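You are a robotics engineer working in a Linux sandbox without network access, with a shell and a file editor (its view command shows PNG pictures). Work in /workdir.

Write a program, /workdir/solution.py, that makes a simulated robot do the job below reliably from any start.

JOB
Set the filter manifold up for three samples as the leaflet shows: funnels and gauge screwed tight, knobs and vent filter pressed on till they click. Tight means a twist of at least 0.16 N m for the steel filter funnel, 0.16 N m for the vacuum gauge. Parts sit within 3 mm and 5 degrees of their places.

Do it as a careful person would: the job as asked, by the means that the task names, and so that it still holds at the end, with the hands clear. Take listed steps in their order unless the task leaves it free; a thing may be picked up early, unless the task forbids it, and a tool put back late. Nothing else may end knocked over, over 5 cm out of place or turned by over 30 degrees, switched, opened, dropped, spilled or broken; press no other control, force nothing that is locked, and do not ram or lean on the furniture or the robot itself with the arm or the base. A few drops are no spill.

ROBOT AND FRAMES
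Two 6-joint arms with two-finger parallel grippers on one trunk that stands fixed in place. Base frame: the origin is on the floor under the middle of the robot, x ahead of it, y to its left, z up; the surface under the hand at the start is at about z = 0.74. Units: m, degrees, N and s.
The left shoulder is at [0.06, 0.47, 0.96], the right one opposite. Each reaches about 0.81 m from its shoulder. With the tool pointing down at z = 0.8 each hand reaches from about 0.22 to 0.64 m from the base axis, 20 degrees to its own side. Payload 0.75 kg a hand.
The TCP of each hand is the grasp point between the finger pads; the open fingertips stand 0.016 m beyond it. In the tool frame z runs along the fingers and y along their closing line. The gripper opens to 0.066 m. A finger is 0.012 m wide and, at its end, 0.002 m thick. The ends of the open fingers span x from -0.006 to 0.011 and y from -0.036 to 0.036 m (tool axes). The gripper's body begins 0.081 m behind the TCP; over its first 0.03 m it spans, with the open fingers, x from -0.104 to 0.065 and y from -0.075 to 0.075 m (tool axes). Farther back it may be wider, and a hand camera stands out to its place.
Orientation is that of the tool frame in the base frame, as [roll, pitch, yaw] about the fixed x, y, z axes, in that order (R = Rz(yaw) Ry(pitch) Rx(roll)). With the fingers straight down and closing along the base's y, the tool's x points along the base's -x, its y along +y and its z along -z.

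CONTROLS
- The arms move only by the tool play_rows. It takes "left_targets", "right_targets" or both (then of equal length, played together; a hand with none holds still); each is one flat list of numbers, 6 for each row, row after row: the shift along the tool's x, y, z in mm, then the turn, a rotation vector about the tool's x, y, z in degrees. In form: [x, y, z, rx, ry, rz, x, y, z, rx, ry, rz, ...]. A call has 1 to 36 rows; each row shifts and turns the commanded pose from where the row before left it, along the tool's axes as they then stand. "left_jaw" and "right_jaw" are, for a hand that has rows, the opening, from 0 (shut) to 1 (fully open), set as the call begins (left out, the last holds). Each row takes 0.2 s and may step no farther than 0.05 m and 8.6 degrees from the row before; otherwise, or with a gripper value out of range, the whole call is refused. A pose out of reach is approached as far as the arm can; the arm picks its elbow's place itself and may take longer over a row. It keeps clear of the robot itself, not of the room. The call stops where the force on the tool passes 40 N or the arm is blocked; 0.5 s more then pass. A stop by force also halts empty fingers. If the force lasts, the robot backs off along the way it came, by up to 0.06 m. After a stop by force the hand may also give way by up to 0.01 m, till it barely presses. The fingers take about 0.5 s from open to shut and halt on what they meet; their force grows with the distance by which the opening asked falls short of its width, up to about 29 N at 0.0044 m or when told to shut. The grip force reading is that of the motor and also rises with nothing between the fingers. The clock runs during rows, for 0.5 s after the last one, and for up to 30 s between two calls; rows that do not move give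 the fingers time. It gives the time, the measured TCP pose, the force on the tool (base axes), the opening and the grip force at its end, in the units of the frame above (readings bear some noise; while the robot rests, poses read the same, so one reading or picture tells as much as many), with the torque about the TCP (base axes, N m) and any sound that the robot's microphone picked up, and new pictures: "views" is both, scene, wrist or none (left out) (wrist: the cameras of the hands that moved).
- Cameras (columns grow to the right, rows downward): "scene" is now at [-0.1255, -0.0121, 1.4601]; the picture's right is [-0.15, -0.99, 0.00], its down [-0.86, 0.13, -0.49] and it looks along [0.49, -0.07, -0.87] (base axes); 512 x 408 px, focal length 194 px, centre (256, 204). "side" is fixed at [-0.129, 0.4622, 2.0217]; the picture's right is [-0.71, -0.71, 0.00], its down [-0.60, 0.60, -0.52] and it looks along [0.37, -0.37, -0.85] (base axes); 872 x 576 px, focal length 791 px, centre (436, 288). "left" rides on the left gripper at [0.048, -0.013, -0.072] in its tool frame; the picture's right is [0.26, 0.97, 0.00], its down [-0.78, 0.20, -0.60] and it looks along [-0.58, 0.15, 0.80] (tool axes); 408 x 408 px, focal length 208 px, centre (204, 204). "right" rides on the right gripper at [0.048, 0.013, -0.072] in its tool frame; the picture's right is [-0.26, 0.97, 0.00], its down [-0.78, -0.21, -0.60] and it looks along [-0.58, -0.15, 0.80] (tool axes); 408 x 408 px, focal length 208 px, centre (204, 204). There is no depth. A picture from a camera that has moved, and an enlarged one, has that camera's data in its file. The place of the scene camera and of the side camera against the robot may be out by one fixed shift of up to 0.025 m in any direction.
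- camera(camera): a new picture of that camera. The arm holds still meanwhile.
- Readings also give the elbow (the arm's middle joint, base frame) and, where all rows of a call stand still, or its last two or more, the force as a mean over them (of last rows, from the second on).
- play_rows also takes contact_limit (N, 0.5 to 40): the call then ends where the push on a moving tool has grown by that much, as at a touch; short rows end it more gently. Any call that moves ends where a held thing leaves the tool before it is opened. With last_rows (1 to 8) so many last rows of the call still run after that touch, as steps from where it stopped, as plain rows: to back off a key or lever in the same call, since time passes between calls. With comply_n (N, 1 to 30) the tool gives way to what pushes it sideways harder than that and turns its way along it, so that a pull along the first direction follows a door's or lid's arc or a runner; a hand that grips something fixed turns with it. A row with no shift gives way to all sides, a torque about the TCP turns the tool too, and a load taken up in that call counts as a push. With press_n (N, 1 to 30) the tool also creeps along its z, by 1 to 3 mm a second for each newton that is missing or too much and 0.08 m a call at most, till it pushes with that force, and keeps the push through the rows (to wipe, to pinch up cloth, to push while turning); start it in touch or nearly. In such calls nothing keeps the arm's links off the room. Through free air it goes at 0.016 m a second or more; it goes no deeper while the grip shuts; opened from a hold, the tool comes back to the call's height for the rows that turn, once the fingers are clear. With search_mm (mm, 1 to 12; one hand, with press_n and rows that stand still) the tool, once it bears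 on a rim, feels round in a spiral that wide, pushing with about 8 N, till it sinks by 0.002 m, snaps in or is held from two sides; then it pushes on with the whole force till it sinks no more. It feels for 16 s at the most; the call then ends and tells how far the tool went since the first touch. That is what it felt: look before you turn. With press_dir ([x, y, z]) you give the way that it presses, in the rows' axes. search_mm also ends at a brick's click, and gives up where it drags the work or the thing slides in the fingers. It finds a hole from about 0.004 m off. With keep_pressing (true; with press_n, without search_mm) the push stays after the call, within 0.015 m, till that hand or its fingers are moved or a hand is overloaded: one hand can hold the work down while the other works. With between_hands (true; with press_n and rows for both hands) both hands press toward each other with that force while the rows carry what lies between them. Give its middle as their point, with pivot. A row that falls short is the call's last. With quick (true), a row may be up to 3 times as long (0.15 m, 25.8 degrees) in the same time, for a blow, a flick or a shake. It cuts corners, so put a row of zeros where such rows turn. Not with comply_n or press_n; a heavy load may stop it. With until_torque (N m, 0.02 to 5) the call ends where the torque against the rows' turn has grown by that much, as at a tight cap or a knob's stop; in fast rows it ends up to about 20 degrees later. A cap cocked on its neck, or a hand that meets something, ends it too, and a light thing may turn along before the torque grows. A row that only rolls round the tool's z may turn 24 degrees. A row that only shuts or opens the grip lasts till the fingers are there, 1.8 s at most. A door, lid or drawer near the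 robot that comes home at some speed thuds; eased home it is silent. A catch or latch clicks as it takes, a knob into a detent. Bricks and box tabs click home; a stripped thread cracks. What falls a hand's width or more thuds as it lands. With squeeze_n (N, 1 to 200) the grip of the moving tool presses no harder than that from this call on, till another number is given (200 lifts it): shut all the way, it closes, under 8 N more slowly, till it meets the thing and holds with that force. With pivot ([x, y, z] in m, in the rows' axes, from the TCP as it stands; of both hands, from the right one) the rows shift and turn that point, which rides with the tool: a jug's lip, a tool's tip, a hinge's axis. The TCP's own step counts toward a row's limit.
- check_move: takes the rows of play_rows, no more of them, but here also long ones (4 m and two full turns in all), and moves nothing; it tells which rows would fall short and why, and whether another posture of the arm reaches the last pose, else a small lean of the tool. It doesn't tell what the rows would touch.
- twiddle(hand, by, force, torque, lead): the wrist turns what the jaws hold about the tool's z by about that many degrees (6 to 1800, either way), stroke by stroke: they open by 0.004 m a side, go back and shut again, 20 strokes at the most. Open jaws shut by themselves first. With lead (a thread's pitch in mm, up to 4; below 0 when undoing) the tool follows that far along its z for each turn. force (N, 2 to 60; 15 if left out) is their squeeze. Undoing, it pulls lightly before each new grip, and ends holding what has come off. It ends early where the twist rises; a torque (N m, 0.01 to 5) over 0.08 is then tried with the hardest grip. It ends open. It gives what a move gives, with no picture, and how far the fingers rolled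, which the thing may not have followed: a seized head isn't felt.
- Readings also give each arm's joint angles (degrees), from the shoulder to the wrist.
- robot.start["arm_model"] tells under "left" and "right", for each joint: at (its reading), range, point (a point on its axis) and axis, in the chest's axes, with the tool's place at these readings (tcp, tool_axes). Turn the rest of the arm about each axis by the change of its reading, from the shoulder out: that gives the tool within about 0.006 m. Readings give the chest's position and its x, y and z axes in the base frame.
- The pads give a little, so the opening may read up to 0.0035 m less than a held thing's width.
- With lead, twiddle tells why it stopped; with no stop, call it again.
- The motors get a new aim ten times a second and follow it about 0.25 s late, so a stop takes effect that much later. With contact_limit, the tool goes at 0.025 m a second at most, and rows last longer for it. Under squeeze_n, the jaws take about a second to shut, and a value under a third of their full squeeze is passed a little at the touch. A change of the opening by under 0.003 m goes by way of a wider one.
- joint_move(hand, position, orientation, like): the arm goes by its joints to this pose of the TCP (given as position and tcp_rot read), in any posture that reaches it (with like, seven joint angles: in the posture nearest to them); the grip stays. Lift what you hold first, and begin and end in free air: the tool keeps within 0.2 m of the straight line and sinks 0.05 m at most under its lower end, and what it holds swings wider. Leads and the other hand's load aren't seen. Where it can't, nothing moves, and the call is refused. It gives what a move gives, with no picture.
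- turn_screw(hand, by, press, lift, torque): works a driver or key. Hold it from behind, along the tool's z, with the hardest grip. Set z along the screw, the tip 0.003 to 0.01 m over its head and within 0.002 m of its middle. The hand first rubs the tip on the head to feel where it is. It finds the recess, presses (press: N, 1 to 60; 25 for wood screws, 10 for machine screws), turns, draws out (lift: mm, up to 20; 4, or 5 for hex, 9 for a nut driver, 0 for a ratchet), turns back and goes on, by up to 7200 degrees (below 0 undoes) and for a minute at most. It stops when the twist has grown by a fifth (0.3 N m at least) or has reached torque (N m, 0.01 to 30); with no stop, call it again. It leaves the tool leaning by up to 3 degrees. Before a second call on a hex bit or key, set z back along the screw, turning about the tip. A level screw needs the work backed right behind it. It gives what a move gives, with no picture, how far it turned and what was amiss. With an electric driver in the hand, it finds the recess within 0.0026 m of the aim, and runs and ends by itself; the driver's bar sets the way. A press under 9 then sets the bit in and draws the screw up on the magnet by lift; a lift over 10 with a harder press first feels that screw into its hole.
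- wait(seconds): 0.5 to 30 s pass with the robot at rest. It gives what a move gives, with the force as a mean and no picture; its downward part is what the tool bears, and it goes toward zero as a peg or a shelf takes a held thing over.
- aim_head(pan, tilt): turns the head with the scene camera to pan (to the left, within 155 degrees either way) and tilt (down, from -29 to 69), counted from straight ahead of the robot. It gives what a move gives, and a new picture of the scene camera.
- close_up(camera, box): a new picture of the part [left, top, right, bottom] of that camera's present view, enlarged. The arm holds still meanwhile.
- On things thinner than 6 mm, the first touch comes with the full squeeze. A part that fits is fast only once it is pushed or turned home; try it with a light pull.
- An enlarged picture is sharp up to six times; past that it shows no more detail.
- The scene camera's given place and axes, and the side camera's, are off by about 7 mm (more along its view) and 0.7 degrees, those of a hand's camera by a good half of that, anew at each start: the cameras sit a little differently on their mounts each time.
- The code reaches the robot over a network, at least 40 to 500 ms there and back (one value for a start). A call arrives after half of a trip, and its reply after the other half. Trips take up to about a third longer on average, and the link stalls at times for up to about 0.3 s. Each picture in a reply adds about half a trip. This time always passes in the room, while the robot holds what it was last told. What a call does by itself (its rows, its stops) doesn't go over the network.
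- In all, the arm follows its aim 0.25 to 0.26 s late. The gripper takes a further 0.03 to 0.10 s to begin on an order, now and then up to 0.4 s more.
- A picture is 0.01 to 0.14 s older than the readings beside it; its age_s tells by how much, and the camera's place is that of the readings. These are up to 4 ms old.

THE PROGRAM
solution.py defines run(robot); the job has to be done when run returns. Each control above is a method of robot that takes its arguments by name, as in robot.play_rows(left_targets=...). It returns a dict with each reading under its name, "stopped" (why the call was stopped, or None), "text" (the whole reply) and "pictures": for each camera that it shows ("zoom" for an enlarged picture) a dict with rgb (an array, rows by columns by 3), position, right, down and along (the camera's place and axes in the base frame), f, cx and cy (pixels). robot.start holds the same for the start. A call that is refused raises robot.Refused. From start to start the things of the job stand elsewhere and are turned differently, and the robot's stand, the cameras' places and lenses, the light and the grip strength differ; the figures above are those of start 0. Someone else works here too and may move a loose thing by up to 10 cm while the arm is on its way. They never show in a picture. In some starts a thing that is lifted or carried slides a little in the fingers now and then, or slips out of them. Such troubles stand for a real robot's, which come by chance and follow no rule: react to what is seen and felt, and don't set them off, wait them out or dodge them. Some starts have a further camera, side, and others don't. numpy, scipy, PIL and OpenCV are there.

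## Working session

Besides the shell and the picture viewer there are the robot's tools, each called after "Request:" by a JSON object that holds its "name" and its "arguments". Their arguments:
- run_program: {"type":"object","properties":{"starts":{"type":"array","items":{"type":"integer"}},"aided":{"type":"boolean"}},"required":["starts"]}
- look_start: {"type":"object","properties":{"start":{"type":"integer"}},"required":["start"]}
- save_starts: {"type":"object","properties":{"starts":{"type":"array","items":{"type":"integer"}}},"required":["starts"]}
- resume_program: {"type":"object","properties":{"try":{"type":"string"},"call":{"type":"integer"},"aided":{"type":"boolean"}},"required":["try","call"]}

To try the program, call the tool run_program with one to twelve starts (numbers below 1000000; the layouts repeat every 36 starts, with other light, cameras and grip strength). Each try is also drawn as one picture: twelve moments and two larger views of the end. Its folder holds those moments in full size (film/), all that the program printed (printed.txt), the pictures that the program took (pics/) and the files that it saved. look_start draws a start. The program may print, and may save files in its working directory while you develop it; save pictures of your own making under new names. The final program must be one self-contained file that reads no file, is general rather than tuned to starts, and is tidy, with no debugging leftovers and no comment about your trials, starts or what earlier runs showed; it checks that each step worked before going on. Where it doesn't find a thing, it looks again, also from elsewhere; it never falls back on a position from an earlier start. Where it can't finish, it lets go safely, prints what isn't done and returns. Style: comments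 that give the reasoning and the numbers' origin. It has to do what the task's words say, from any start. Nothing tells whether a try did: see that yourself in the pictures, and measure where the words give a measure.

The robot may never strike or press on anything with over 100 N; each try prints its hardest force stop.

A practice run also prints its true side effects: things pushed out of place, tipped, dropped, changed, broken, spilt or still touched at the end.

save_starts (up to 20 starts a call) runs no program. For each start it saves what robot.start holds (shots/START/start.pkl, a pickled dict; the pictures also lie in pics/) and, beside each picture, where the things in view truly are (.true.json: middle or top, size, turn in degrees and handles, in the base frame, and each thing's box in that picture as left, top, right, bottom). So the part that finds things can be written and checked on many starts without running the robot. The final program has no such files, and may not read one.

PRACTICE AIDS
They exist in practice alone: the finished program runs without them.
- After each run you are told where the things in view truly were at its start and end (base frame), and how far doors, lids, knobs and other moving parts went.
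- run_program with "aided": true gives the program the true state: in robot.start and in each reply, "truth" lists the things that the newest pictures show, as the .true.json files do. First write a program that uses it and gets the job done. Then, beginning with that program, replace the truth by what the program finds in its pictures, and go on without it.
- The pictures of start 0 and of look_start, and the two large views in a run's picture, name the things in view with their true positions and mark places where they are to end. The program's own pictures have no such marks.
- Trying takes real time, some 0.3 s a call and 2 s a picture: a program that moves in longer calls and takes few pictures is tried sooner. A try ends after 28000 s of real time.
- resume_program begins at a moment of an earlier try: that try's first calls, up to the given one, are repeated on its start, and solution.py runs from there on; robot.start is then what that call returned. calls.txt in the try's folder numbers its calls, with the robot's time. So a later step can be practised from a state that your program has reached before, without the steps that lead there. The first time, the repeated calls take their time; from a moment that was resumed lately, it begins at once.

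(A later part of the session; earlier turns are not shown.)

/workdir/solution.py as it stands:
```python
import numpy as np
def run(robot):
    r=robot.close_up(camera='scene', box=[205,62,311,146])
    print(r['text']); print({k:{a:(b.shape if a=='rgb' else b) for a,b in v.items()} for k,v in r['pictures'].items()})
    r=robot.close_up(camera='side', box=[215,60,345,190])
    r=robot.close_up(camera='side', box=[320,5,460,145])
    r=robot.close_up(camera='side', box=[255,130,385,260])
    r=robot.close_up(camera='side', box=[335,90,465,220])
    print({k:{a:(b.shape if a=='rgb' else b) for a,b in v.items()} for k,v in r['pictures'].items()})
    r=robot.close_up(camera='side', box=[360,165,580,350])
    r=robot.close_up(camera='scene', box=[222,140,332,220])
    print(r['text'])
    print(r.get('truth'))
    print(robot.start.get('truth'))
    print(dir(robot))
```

View /workdir/runs/002_start0/film.png

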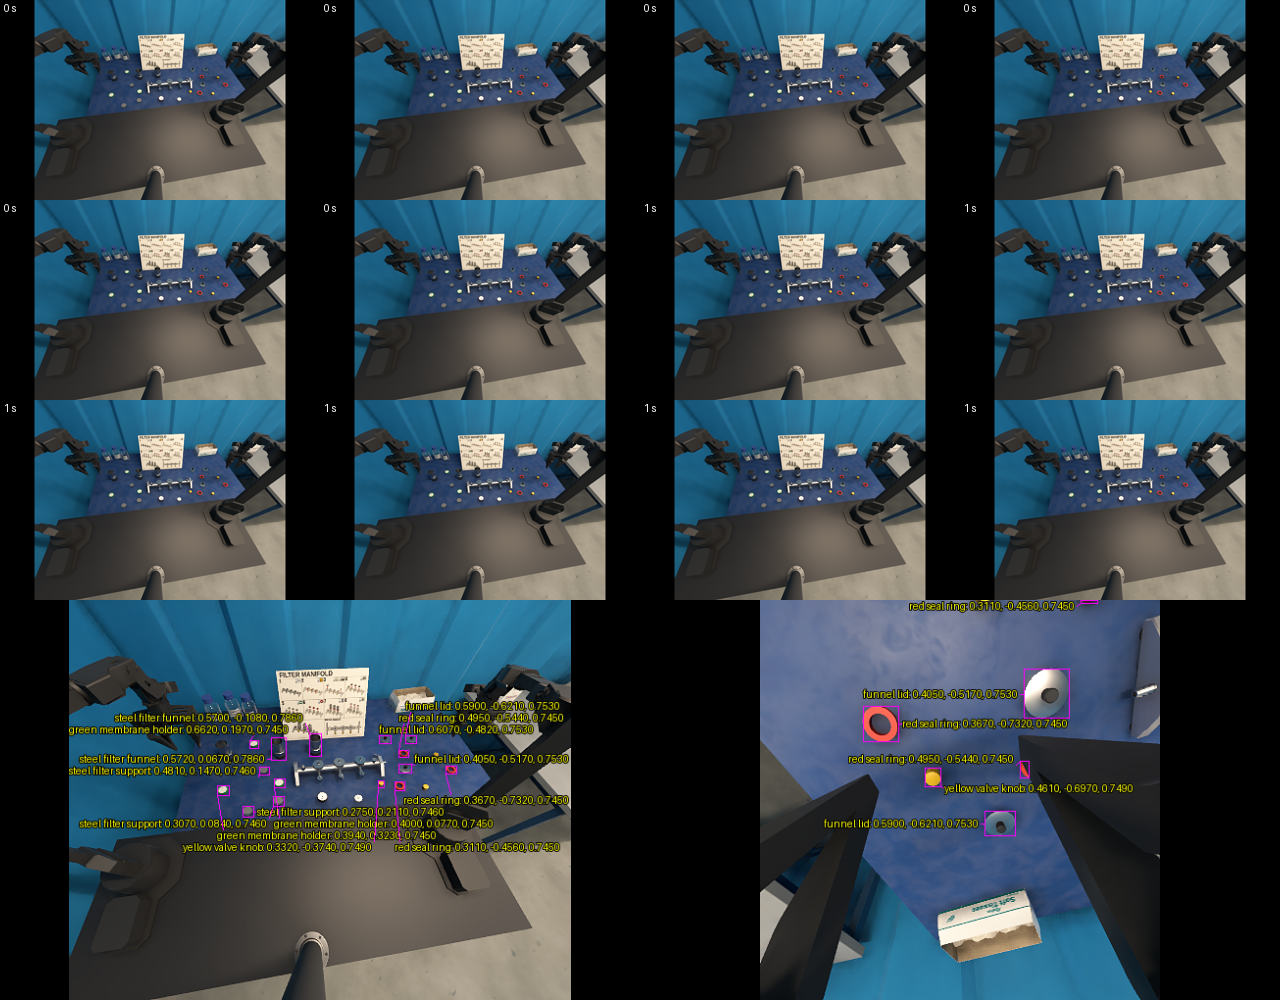

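View /workdir/runs/002_start0/pics/001_zoom.png

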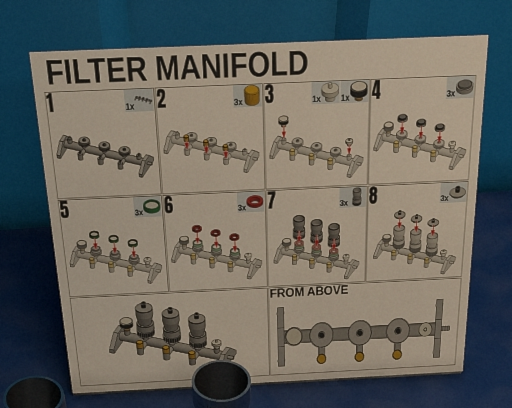

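View /workdir/runs/002_start0/pics/002_zoom.png

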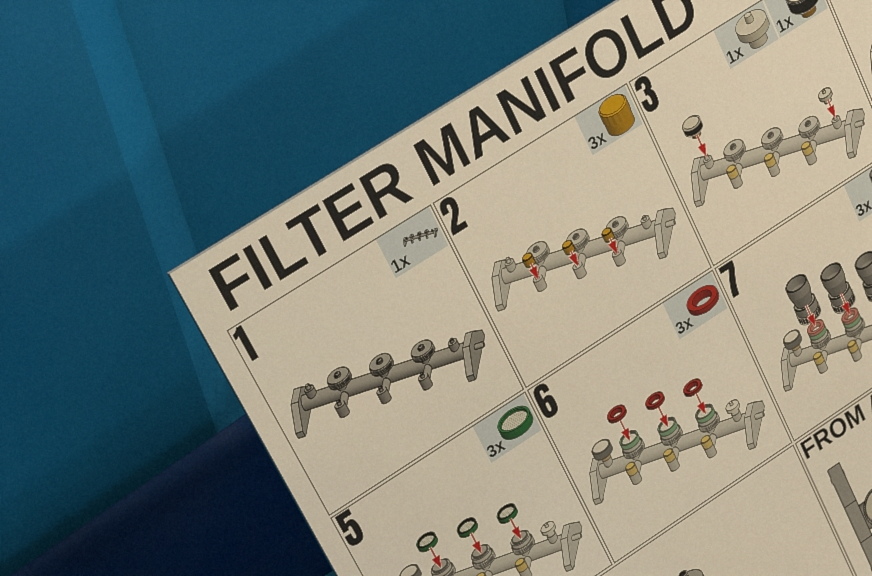

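View /workdir/runs/002_start0/pics/003_zoom.png

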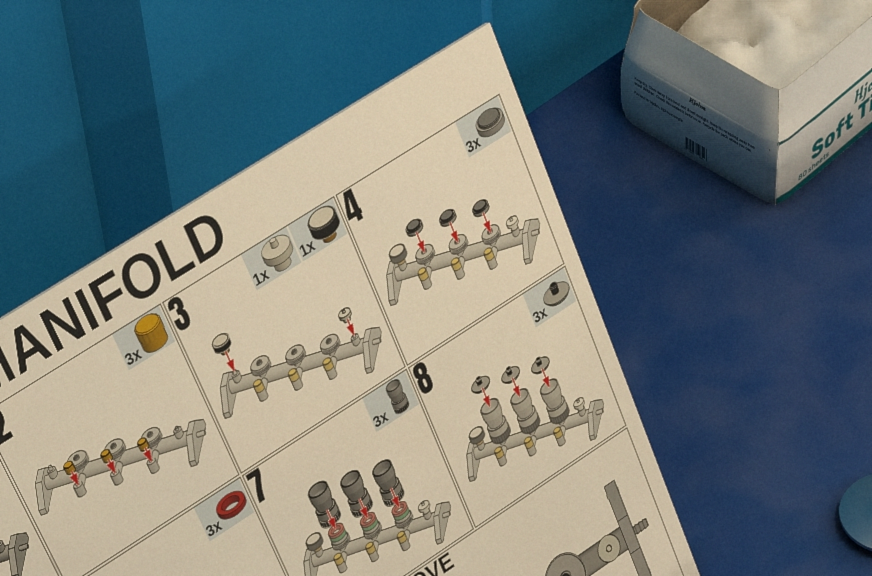

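View /workdir/runs/002_start0/pics/004_zoom.png

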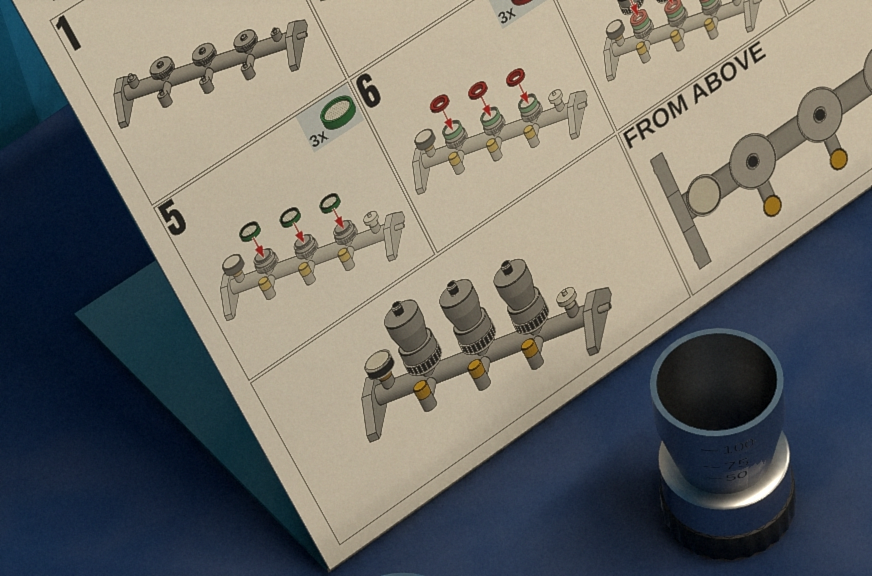

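View /workdir/runs/002_start0/pics/005_zoom.png

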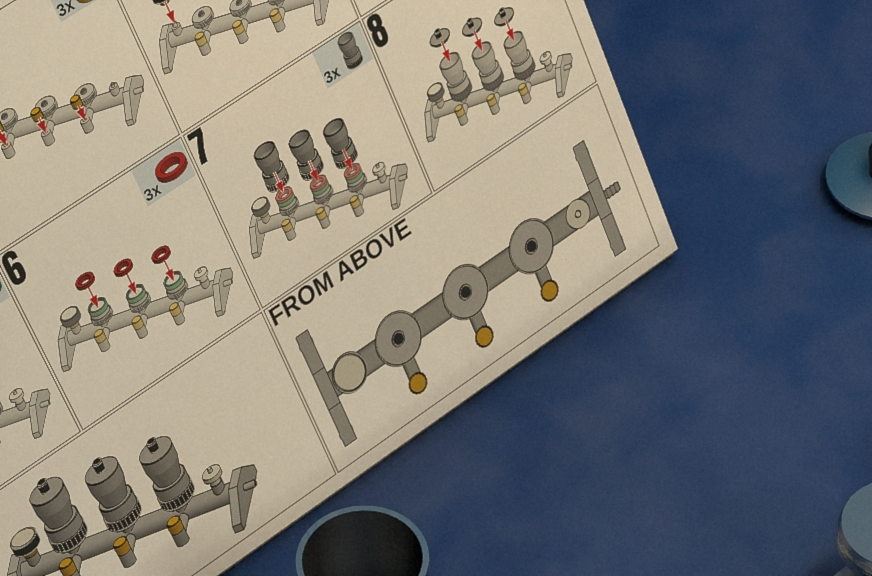

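View /workdir/runs/002_start0/pics/006_zoom.png

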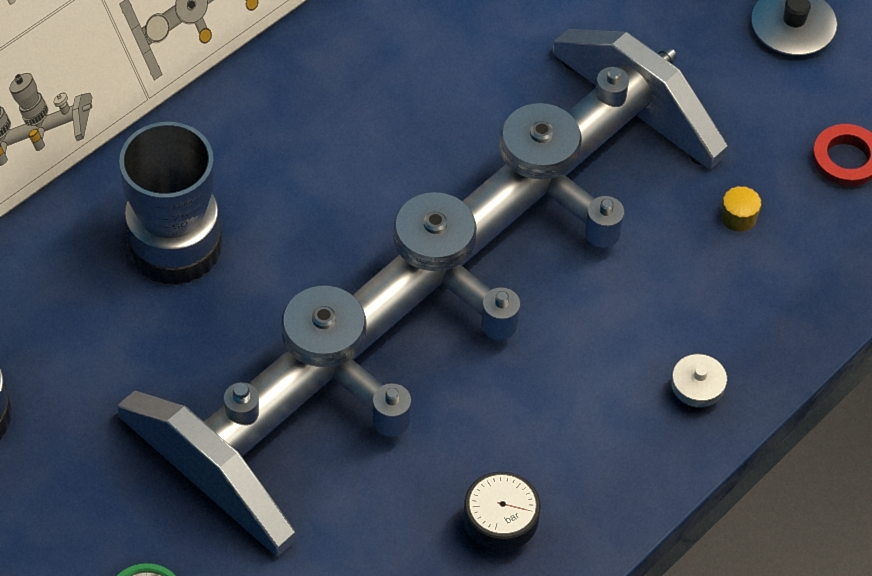

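View /workdir/runs/002_start0/pics/007_zoom.png

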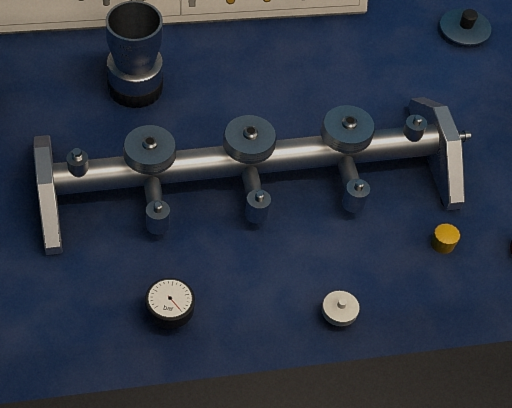

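```bash
cd /workdir; mkdir -p v; python3 - <<'E'
import pickle,numpy as np,cv2
ims=[]
for s in range(18):
    d=pickle.load(open(f'shots/{s}/start.pkl','rb'))
    p=d['pictures']
    print(s,[ (k,v['rgb'].shape,v['f'],v['cx'],v['cy']) for k,v in p.items()], p['scene']['position'], d['head pan, tilt'], d['chest position'],d['left_position'],d['right_position'], p['side']['position'] if 'side' in p else None)
    im=p['scene']['rgb'][50:250,80:440]
    ims.append(cv2.resize(im,None,fx=1.5,fy=1.5))
M=np.vstack([np.hstack(ims[i*3:i*3+3]) for i in range(6)])
cv2.imwrite('v/a.png',M[:,:,::-1])
E
```

```text
0 [('scene', (408, 512, 3), 193.8, 256.0, 204.0), ('right', (408, 408, 3), 208.4, 204.0, 204.0), ('left', (408, 408, 3), 208.4, 204.0, 204.0), ('side', (576, 872, 3), 791.3, 436.0, 288.0)] [-0.1255 -0.0121  1.4601] [-8.5, 60.5] [-0.0002, 0.0, 0.9601] [0.3612, 0.3014, 1.0447] [0.3739, -0.649, 0.9674] [-0.129   0.4622  2.0217]
1 [('scene', (408, 512, 3), 264.2, 256.0, 204.0), ('right', (408, 408, 3), 208.4, 204.0, 204.0), ('left', (408, 408, 3), 208.4, 204.0, 204.0), ('side', (576, 872, 3), 599.7, 436.0, 288.0)] [-0.1244 -0.0201  1.4625] [-13.6, 58.9] [-0.0001, 0.0001, 0.96] [0.3402, 0.243, 1.0377] [0.3355, -0.1067, 1.0222] [ 0.2534 -1.0886  1.531 ]
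2 [('scene', (408, 512, 3), 258.5, 256.0, 204.0), ('right', (408, 408, 3), 208.4, 204.0, 204.0), ('left', (408, 408, 3), 208.4, 204.0, 204.0), ('side', (576, 872, 3), 599.2, 436.0, 288.0)] [-0.1093 -0.0168  1.4777] [-9.8, 49.4] [-0.0, -0.0001, 0.96] [0.3143, 0.1635, 1.094] [0.3131, -0.1644, 1.0544] [ 0.1039 -1.0893  1.4389]
3 [('scene', (408, 512, 3), 247.2, 256.0, 204.0), ('right', (408, 408, 3), 208.4, 204.0, 204.0), ('left', (408, 408, 3), 208.4, 204.0, 204.0), ('side', (576, 872, 3), 763.9, 436.0, 288.0)] [-0.1215 -0.0192  1.465 ] [-12.7, 57.3] [0.0001, -0.0, 0.9599] [0.3278, 0.1329, 1.0318] [0.3249, -0.137, 1.0251] [ 0.1948 -1.2376  1.811 ]
4 [('scene', (408, 512, 3), 215.0, 256.0, 204.0), ('right', (408, 408, 3), 208.4, 204.0, 204.0), ('left', (408, 408, 3), 208.4, 204.0, 204.0), ('side', (576, 872, 3), 729.1, 436.0, 288.0)] [-0.1162 -0.0154  1.4695] [-9.7, 54.3] [0.0001, 0.0002, 0.96] [0.4204, 0.3529, 1.0819] [0.3457, -0.065, 0.9744] [-0.1042 -1.3561  1.6984]
5 [('scene', (408, 512, 3), 201.6, 256.0, 204.0), ('right', (408, 408, 3), 208.4, 204.0, 204.0), ('left', (408, 408, 3), 208.4, 204.0, 204.0), ('side', (576, 872, 3), 681.0, 436.0, 288.0)] [-0.1015 -0.0205  1.4898] [-11.0, 42.7] [0.0001, 0.0, 0.96] [0.3532, 0.2237, 1.0378] [0.2761, -0.0827, 1.0612] [ 0.1359 -1.05    1.5378]
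6 [('scene', (408, 512, 3), 209.4, 256.0, 204.0), ('right', (408, 408, 3), 208.4, 204.0, 204.0), ('left', (408, 408, 3), 208.4, 204.0, 204.0), ('side', (576, 872, 3), 791.3, 436.0, 288.0)] [-0.1343 -0.0308  1.4573] [-23.0, 62.5] [0.0, -0.0, 0.96] [0.2606, 0.1276, 1.0902] [0.3384, -0.0974, 0.9744] [-0.5157 -1.5103  1.8112]
7 [('scene', (408, 512, 3), 261.5, 256.0, 204.0), ('right', (408, 408, 3), 208.4, 204.0, 204.0), ('left', (408, 408, 3), 208.4, 204.0, 204.0), ('side', (576, 872, 3), 702.6, 436.0, 288.0)] [-0.1134 -0.0143  1.4723] [-8.7, 52.6] [-0.0001, 0.0001, 0.9601] [0.4352, 0.3879, 1.023] [0.3744, -0.6463, 0.9616] [0.0225 0.4327 1.6754]
8 [('scene', (408, 512, 3), 239.2, 256.0, 204.0), ('right', (408, 408, 3), 208.4, 204.0, 204.0), ('left', (408, 408, 3), 208.4, 204.0, 204.0), ('side', (576, 872, 3), 687.5, 436.0, 288.0)] [-0.1263 -0.0193  1.4606] [-13.5, 60.2] [-0.0001, 0.0001, 0.9599] [0.3414, 0.2426, 1.0928] [0.3401, -0.0923, 1.0235] [0.7759 0.3123 1.6891]
9 [('scene', (408, 512, 3), 215.9, 256.0, 204.0), ('right', (408, 408, 3), 208.4, 204.0, 204.0), ('left', (408, 408, 3), 208.4, 204.0, 204.0), ('side', (576, 872, 3), 548.5, 436.0, 288.0)] [-0.1202 -0.0132  1.4651] [-8.7, 57.1] [-0.0, -0.0001, 0.96] [0.3202, 0.1507, 1.0048] [0.3404, -0.0899, 0.9986] [ 0.3137 -1.0996  1.4996]
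10 [('scene', (408, 512, 3), 198.8, 256.0, 204.0), ('right', (408, 408, 3), 208.4, 204.0, 204.0), ('left', (408, 408, 3), 208.4, 204.0, 204.0), ('side', (576, 872, 3), 516.1, 436.0, 288.0)] [-0.1145 -0.0146  1.4712] [-9.0, 53.3] [0.0, 0.0002, 0.96] [0.3318, 0.2555, 1.0863] [0.3715, -0.6522, 0.9656] [0.0208 0.2764 1.7891]
11 [('scene', (408, 512, 3), 211.1, 256.0, 204.0), ('right', (408, 408, 3), 208.4, 204.0, 204.0), ('left', (408, 408, 3), 208.4, 204.0, 204.0), ('side', (576, 872, 3), 555.3, 436.0, 288.0)] [-0.1121 -0.0129  1.4736] [-7.7, 51.8] [0.0001, 0.0, 0.96] [0.357, 0.218, 1.0687] [0.3333, -0.1139, 0.9756] [ 0.2121 -1.1011  1.4931]
12 [('scene', (408, 512, 3), 233.2, 256.0, 204.0), ('right', (408, 408, 3), 208.4, 204.0, 204.0), ('left', (408, 408, 3), 208.4, 204.0, 204.0), ('side', (576, 872, 3), 697.8, 436.0, 288.0)] [-0.0989 -0.0049  1.4911] [-2.6, 42.0] [0.0, 0.0001, 0.9599] [0.3117, 0.1683, 1.0793] [0.362, -0.6678, 0.9633] [0.8035 0.4698 1.655 ]
13 [('scene', (408, 512, 3), 226.8, 256.0, 204.0), ('right', (408, 408, 3), 208.4, 204.0, 204.0), ('left', (408, 408, 3), 208.4, 204.0, 204.0), ('side', (576, 872, 3), 791.3, 436.0, 288.0)] [-0.105  -0.0205  1.4845] [-11.4, 45.6] [0.0001, -0.0001, 0.96] [0.3339, 0.2525, 1.0735] [0.3659, -0.6616, 0.9638] [ 0.3543 -1.6892  2.0378]
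14 [('scene', (408, 512, 3), 253.2, 256.0, 204.0), ('right', (408, 408, 3), 208.4, 204.0, 204.0), ('left', (408, 408, 3), 208.4, 204.0, 204.0), ('side', (576, 872, 3), 707.6, 436.0, 288.0)] [-0.1074 -0.0155  1.4801] [-8.9, 48.1] [0.0, 0.0, 0.96] [0.4175, 0.2376, 1.0033] [0.2593, -0.1287, 1.087] [-0.1772  0.4197  1.5537]
15 [('scene', (408, 512, 3), 194.7, 256.0, 204.0), ('right', (408, 408, 3), 208.4, 204.0, 204.0), ('left', (408, 408, 3), 208.4, 204.0, 204.0), ('side', (576, 872, 3), 517.8, 436.0, 288.0)] [-0.112  -0.0244  1.4765] [-14.5, 50.2] [-0.0001, 0.0001, 0.96] [0.292, 0.2019, 1.1044] [0.3921, -0.1403, 0.9749] [ 0.7887 -0.9909  1.4579]
16 [('scene', (408, 512, 3), 241.7, 256.0, 204.0), ('right', (408, 408, 3), 208.4, 204.0, 204.0), ('left', (408, 408, 3), 208.4, 204.0, 204.0), ('side', (576, 872, 3), 619.2, 436.0, 288.0)] [-0.1088 -0.0158  1.4782] [-9.2, 49.1] [0.0001, -0.0002, 0.9601] [0.3128, 0.1662, 1.051] [0.2673, -0.1101, 1.0745] [ 0.0825 -1.0394  1.499 ]
17 [('scene', (408, 512, 3), 232.6, 256.0, 204.0), ('right', (408, 408, 3), 208.4, 204.0, 204.0), ('left', (408, 408, 3), 208.4, 204.0, 204.0), ('side', (576, 872, 3), 744.9, 436.0, 288.0)] [-0.1104 -0.0221  1.4777] [-12.9, 49.4] [-0.0002, 0.0, 0.9601] [0.3507, 0.2285, 1.074] [0.3296, -0.1256, 0.9991] [-0.067   0.3168  1.6301]
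```

View /workdir/v/a.png

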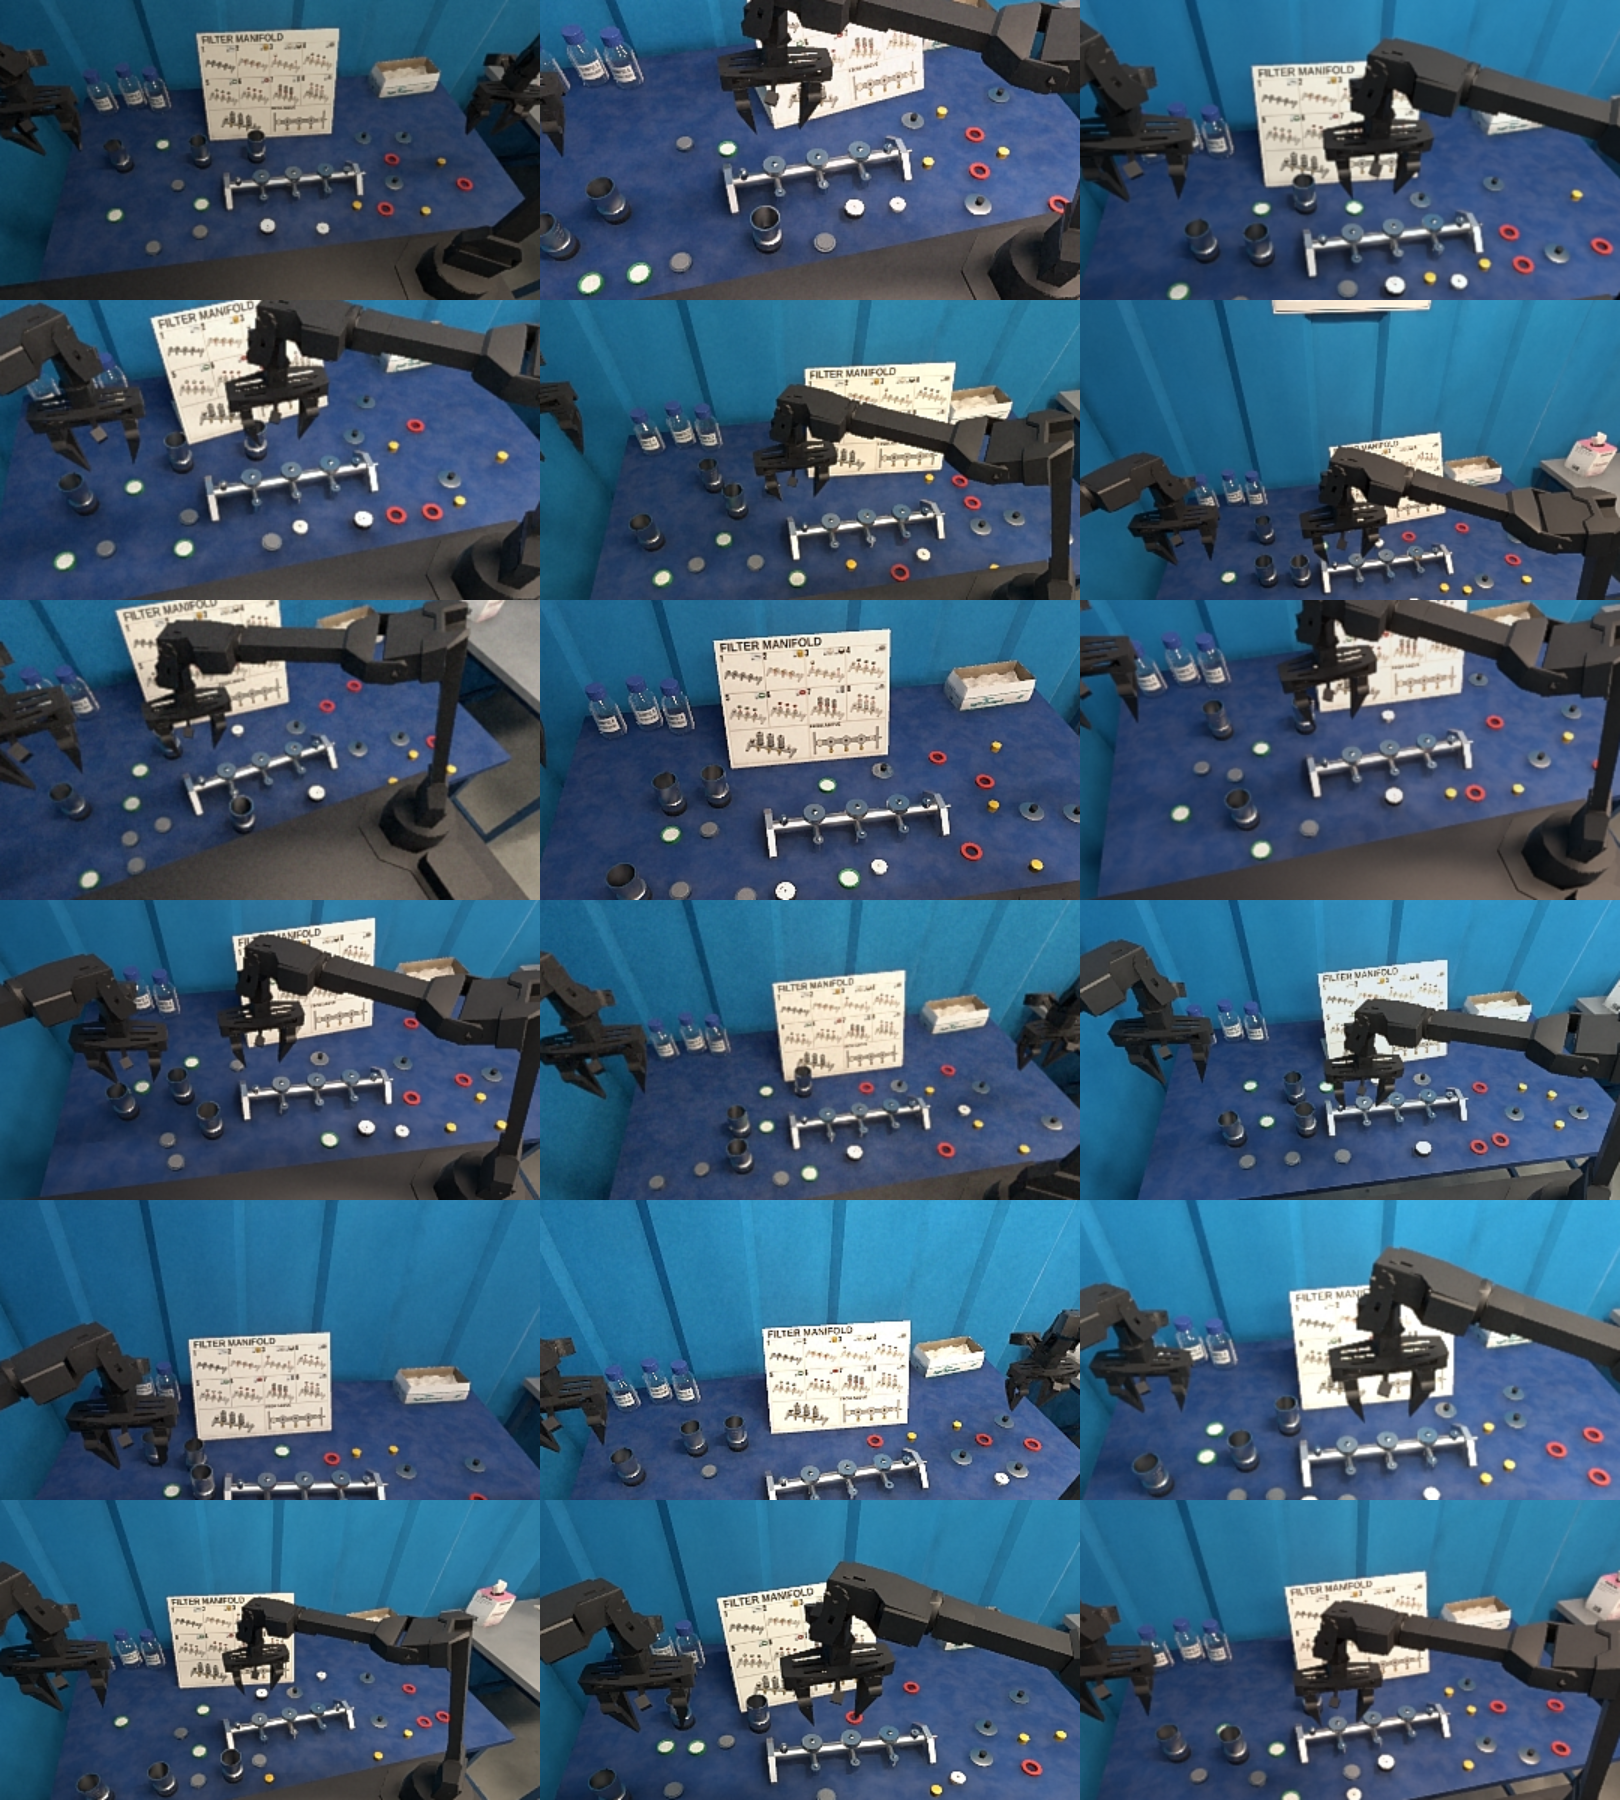

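```bash
cd /workdir; python3 - <<'E'
import json,glob,numpy as np
np.set_printoptions(precision=4,suppress=True)
A=json.load(open('runs/002_start0/pics/006_zoom.json'));B=json.load(open('runs/002_start0/pics/007_zoom.json'))
def ray(c,p):
    d=np.array(c['along'])+np.array(c['right'])*(p[0]-c['cx'])/c['f']+np.array(c['down'])*(p[1]-c['cy'])/c['f']
    return np.array(c['position']),d/np.linalg.norm(d)
def tri(a,b):
    M=np.zeros((3,3));v=np.zeros(3);rs=[ray(A,a),ray(B,b)]
    for o,d in rs:
        P=np.eye(3)-np.outer(d,d);M+=P;v+=P@o
    x=np.linalg.solve(M,v)
    return x,np.linalg.norm(np.cross(x-rs[0][0],rs[0][1]))
for n,a,b in [('st1',(324,320),(150,146)),('st2',(435,226),(250,135)),('st3',(541,135),(349,126)),('pg1',(323,315),(150,142)),('v1',(392,402),(158,211)),('v2',(501,304),(259,199)),('v3',(606,212),(359,189)),('vp1',(392,393),(158,205)),('g',(241,397),(77,158)),('gp',(241,390),(77,153)),('vent',(612,80),(417,123)),('knob',(742,202),(447,235)),('gauge',(502,504),(170,298)),('filter',(699,378),(341,306)),('funnel',(166,157),(134,21))]:
    print(n,*tri(a,b))
rows=[]
for s in range(18):
    for t in json.load(open(f'shots/{s}/pics/000_scene.true.json'))['things']:
        c=np.array(t['centre']);dl=np.hypot(c[0]-.06,c[1]-.47);dr=np.hypot(c[0]-.06,c[1]+.47)
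        rows.append((t['name'],s,c,dl,dr,t['foot_top_z'][0]))
for n in sorted(set(r[0] for r in rows)):
    R=[r for r in rows if r[0]==n];C=np.array([r[2] for r in R]);d=np.array([min(r[3],r[4]) for r in R])
    print(n,C.min(0),C.max(0),np.sort(d)[[0,1,2,-5,-4,-3,-2,-1]], np.mean(d>.58), np.mean([r[4]>.58 for r in R]))
md=[]
for s in range(18):
    C=np.array([r[2][:2] for r in rows if r[1]==s]);D=np.linalg.norm(C[:,None]-C,axis=2)+np.eye(len(C));md.append(D.min())
print(np.array(md),set(r[5] for r in rows))
E
```

```text
st1 [ 0.4273 -0.088   0.8025] 0.0027203501438686517
st2 [ 0.4297 -0.1846  0.7986] 0.0027343407458776587
st3 [ 0.4348 -0.2852  0.7895] 0.003461787567221385
pg1 [ 0.4283 -0.0881  0.8069] 0.0026165989669489245
v1 [ 0.3694 -0.0868  0.7785] 0.0027190297599749788
v2 [ 0.3727 -0.1842  0.7739] 0.003173092032258803
v3 [ 0.3768 -0.2847  0.7649] 0.0035213417770929285
vp1 [ 0.3699 -0.087   0.7874] 0.0029559359757697313
g [ 0.4252 -0.0184  0.7996] 0.002358863016497345
gp [ 0.4255 -0.019   0.8063] 0.0023765952161481194
vent [ 0.4388 -0.3578  0.7766] 0.0030379259455513437
knob [ 0.3316 -0.3678  0.736 ] 0.0048819302231795396
gauge [ 0.2777 -0.084   0.7748] 0.0034021692924089183
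filter [ 0.259  -0.239   0.7545] 0.004269173585096636
funnel [ 0.5662 -0.0921  0.827 ] 0.0022739108630841476
funnel lid [ 0.275 -0.823  0.753] [ 0.694 -0.298  0.753] [0.2212 0.2531 0.2995 0.569  0.589  0.6305 0.6412 0.6852] 0.07407407407407407 0.07407407407407407
green membrane holder [ 0.23  -0.257  0.745] [0.662 0.378 0.745] [0.2794 0.2921 0.3024 0.6839 0.6853 0.6904 0.694  0.7207] 0.2962962962962963 0.8518518518518519
red seal ring [ 0.232 -0.819  0.745] [ 0.684 -0.18   0.745] [0.2238 0.23   0.2366 0.566  0.5723 0.5848 0.5859 0.646 ] 0.05555555555555555 0.05555555555555555
steel filter funnel [ 0.254 -0.149  0.786] [0.693 0.351 0.786] [0.3315 0.3358 0.3751 0.6769 0.6822 0.6859 0.6895 0.7214] 0.5135135135135135 0.918918918918919
steel filter support [ 0.243 -0.172  0.746] [0.597 0.328 0.746] [0.2368 0.3051 0.3366 0.568  0.5694 0.5819 0.6608 0.6649] 0.05555555555555555 0.6851851851851852
yellow valve knob [ 0.191 -0.779  0.749] [ 0.635 -0.139  0.749] [0.1741 0.1848 0.191  0.5087 0.5442 0.5706 0.5804 0.5996] 0.05714285714285714 0.05714285714285714
[0.0846 0.0793 0.0966 0.0851 0.0824 0.0769 0.076  0.086  0.0921 0.0702
 0.077  0.0714 0.074  0.0832 0.0745 0.0699 0.0757 0.086 ] {0.74}
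```

```bash
cd /workdir; mkdir -p dev; cat > dev/base0.py <<'E'
import numpy as np, pickle, os, time
from scipy.spatial.transform import Rotation as Rot
np.set_printoptions(precision=4,suppress=True,linewidth=200)
DOWN=np.diag([-1.,1,-1])
def Rz(d): return Rot.from_euler('z',d,degrees=True).as_matrix()
def Ry(d): return Rot.from_euler('y',d,degrees=True).as_matrix()
def Rx(d): return Rot.from_euler('x',d,degrees=True).as_matrix()
LOG=[]
class Arm:
    def __init__(s,robot,side):
        s.robot=robot;s.side=side;s.read(robot.start);s.cp=s.p.copy();s.cR=s.R.copy()
    def read(s,r):
        s.r=r;s.p=np.array(r[s.side+'_position']);s.R=Rot.from_euler('xyz',r[s.side+'_tcp_rot'],degrees=True).as_matrix()
    def go(s,p,R=None,step=.03,ang=6,still=0,tag='',**kw):
        p=np.array(p,float);R=s.cR if R is None else R
        rv=Rot.from_matrix(s.cR.T@R).as_rotvec()
        n=int(max(1,np.ceil(np.linalg.norm(p-s.cp)/step),np.ceil(np.degrees(np.linalg.norm(rv))/ang)))
        rows=[];Rc=s.cR
        for i in range(n):
            rows+=list(Rc.T@(p-s.cp)/n*1000)+list(np.degrees(rv/n));Rc=Rc@Rot.from_rotvec(rv/n).as_matrix()
        rows+=[0]*6*still
        r=s.robot.play_rows(**{s.side+'_targets':[float(x) for x in rows]},**kw)
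        s.cp,s.cR=p,R;s.read(r);LOG.append((tag,s.side,p,R,r))
        print(tag,'t',r['t'],'cmd',p,'err mm',np.round((s.p-p)*1000,1),'deg',np.round(Rot.from_matrix(s.R@R.T).as_rotvec(degrees=True),1),'F',r[s.side+'_wrist_force'],r[s.side+'_ft_torque'],'g',r[s.side+'_grip_width'],r[s.side+'_grasp_force'],r['stopped'])
        return r
E
cat dev/base0.py > solution.py; cat >> solution.py <<'E'
def run(robot):
    print(os.getcwd(), os.listdir('.'))
    a=Arm(robot,'right')
    for i in range(3): r=a.go(a.cp,tag='zero')
    print(r['text'])
    a.go([.40,-.30,.92],DOWN)
    for i in range(3): a.go(a.cp,tag='zero')
    for ax in range(3):
        for sg in (1,-1):
            for i in range(8):
                a.go(a.cp+np.eye(3)[ax]*.002*sg,tag='small%d %d'%(ax,sg))
    t=time.time()
    for p,R in [([.40,-.30,.90],DOWN),([.40,-.2,.88],DOWN),([.40,-.1,.88],DOWN),([.44,-.2,.86],DOWN),([.44,-.2,.86],Rz(40)@DOWN),([.44,-.2,.86],Rz(90)@DOWN),([.44,-.2,.86],Rz(-40)@DOWN)]:
        r=a.go(p,R,views='wrist',tag='view')
    print(time.time()-t)
    print(r['text'])
    r=robot.close_up(camera='right',box=[100,50,300,250]);print(r['text'])
    r=robot.close_up(camera='right',box=[0,0,408,408]);print(r['text'])
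    r=robot.camera(camera='scene');print(r['text'])
    r=robot.wait(seconds=.5);print(r['text'])
    r=robot.aim_head(pan=-18,tilt=50);print(r['text'])
    r=robot.check_move(right_targets=[-300,0,0,0,0,0]);print(r['text'], r.keys())
    for j in (.6,.3,0): a.go(a.cp,right_jaw=j,still=3,views='wrist')
    pickle.dump(LOG,open('log.pkl','wb'))
E
```

```text
(no output)
```

Request:
{"name": "run_program", "arguments": {"starts": [0], "aided": true}}

```text
start 0: the program ran to its end; ended at 68 s after 71 calls; force stops 0; side effects: none; picture: runs/003_start0/film.png
truly, at the start (base frame, m): steel filter support middle [0.275, 0.211, 0.746], turned -34.0 degrees; green membrane holder middle [0.662, 0.197, 0.745], turned -72.0 degrees; red seal ring middle [0.367, -0.732, 0.745], turned 32.0 degrees; funnel lid middle [0.607, -0.482, 0.753], turned 47.0 degrees; steel filter support middle [0.481, 0.147, 0.746], turned 177.0 degrees; green membrane holder middle [0.4, 0.077, 0.745], turned 55.0 degrees; red seal ring middle [0.495, -0.544, 0.745], turned -91.0 degrees; funnel lid middle [0.405, -0.517, 0.753], turned -106.0 degrees; steel filter support middle [0.307, 0.084, 0.746], turned 161.0 degrees; green membrane holder middle [0.394, 0.323, 0.745], turned -69.0 degrees; red seal ring middle [0.311, -0.456, 0.745], turned -10.0 degrees; funnel lid middle [0.59, -0.621, 0.753], turned 6.0 degrees; steel filter funnel middle [0.572, 0.067, 0.786], turned -180.0 degrees; yellow valve knob middle [0.461, -0.697, 0.749], turned 86.0 degrees; steel filter funnel middle [0.57, -0.108, 0.786], turned -124.0 degrees; yellow valve knob middle [0.332, -0.374, 0.749], turned -93.0 degrees
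truly, at the end (base frame, m): steel filter support middle [0.275, 0.211, 0.746], turned -34.0 degrees; green membrane holder middle [0.662, 0.197, 0.745], turned -72.0 degrees; red seal ring middle [0.367, -0.732, 0.745], turned 32.0 degrees; funnel lid middle [0.607, -0.482, 0.753], turned 47.0 degrees; steel filter support middle [0.481, 0.147, 0.746], turned 177.0 degrees; green membrane holder middle [0.4, 0.077, 0.745], turned 55.0 degrees; red seal ring middle [0.495, -0.544, 0.745], turned -91.0 degrees; funnel lid middle [0.405, -0.517, 0.753], turned -106.0 degrees; steel filter support middle [0.307, 0.084, 0.746], turned 161.0 degrees; green membrane holder middle [0.394, 0.323, 0.745], turned -69.0 degrees; red seal ring middle [0.311, -0.456, 0.745], turned -10.0 degrees; funnel lid middle [0.59, -0.621, 0.753], turned 6.0 degrees; steel filter funnel middle [0.572, 0.067, 0.786], turned -180.0 degrees; yellow valve knob middle [0.461, -0.697, 0.749], turned 86.0 degrees; steel filter funnel middle [0.57, -0.108, 0.786], turned -124.0 degrees; yellow valve knob middle [0.332, -0.374, 0.749], turned -93.0 degrees
: [100.0, -250.0]
chest position: [-0.0002, 0.0, 0.9601]
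chest axes: [[1.0, 0.0, 0.0], [0.0, 1.0, 0.0], [0.0, 0.0, 1.0]]
head pan, tilt: [-8.5, 60.5]
2.04 times; it has an f, cx and cy of its own
1.00 times; it has an f, cx and cy of its own
taken
t: 61.5
left_position: [0.361, 0.3012, 1.0445]
left_tcp_rot: [179.5, -0.9, 179.9]
left_wrist_force: [-0.6, -0.8, 0.3]
left_mean force: [0.1, -0.12, -0.12]
left_ft_torque: [-0.02, 0.01, -0.01]
left_grip_width: 0.066
left_grasp_force: 0.0
left_joint angles: [29.3, -2.0, 0.0, 95.3, 0.0, 87.7, 29.1]
left_elbow: [0.1031, 0.446, 1.2619]
right_position: [0.4403, -0.2044, 0.8507]
right_tcp_rot: [-178.7, 0.7, 140.5]
right_wrist_force: [0.7, 0.0, -0.3]
right_mean force: [0.72, 0.7, -0.49]
right_ft_torque: [0.02, -0.01, 0.0]
right_grip_width: 0.066
right_grasp_force: 0.1
right_joint angles: [35.3, 30.1, 0.0, 87.6, -1.1, 63.4, 75.3]
right_elbow: [0.2248, -0.353, 1.1902]
chest position: [-0.0002, 0.0, 0.9601]
chest axes: [[1.0, 0.0, 0.0], [0.0, 1.0, 0.0], [0.0, 0.0, 1.0]]
head pan, tilt: [-8.5, 60.5]
t: 62.6
left_position: [0.361, 0.3012, 1.0445]
left_tcp_rot: [179.5, -0.9, 179.9]
left_wrist_force: [-0.5, -0.3, -0.1]
left_ft_torque: [-0.01, 0.0, -0.02]
left_grip_width: 0.066
left_grasp_force: 0.0
left_joint angles: [29.3, -2.0, 0.0, 95.3, 0.0, 87.7, 29.1]
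left_elbow: [0.1031, 0.446, 1.2619]
right_position: [0.4404, -0.2044, 0.8508]
right_tcp_rot: [-178.7, 0.7, 140.5]
right_wrist_force: [1.4, 0.7, 0.1]
right_ft_torque: [-0.01, 0.01, 0.03]
right_grip_width: 0.066
right_grasp_force: 0.1
right_joint angles: [35.3, 30.1, 0.0, 87.6, -1.1, 63.4, 75.3]
right_elbow: [0.2248, -0.353, 1.1902]
chest position: [-0.0002, 0.0, 0.9601]
chest axes: [[1.0, 0.0, 0.0], [0.0, 1.0, 0.0], [0.0, 0.0, 1.0]]
head pan, tilt: [-18.0, 49.9]
right hand would fall short: row 1 (row 1: joint 2 at its end (1 is at the shoulder); short by 0.027 m and 0.0 degrees; no clear posture reaches the last pose from here; it does with the tool turned by [23.0, -19.0, 1.0] degrees about the base axes) dict_keys(['stopped', 'text', 'right hand would fall short', 'truth', 'pictures'])
 t 64.3 cmd [ 0.44 -0.2   0.86] err mm [ 0.4 -4.4 -9.1] deg [-1.4  0.2  0.4] F [1.9, 0.7, 0.0] [-0.07, 0.02, 0.05] g 0.04 0.0 None
 t 66.0 cmd [ 0.44 -0.2   0.86] err mm [-0.2 -5.2 -8.7] deg [-1.6  0.4 -0. ] F [0.3, 0.3, -0.9] [-0.04, 0.05, -0.03] g 0.02 0.2 None
 t 67.6 cmd [ 0.44 -0.2   0.86] err mm [-0.1 -5.1 -8.6] deg [-1.6  0.4 -0. ] F [0.8, 0.7, -0.2] [0.0, -0.02, 0.0] g 0.0 22.6 None
```

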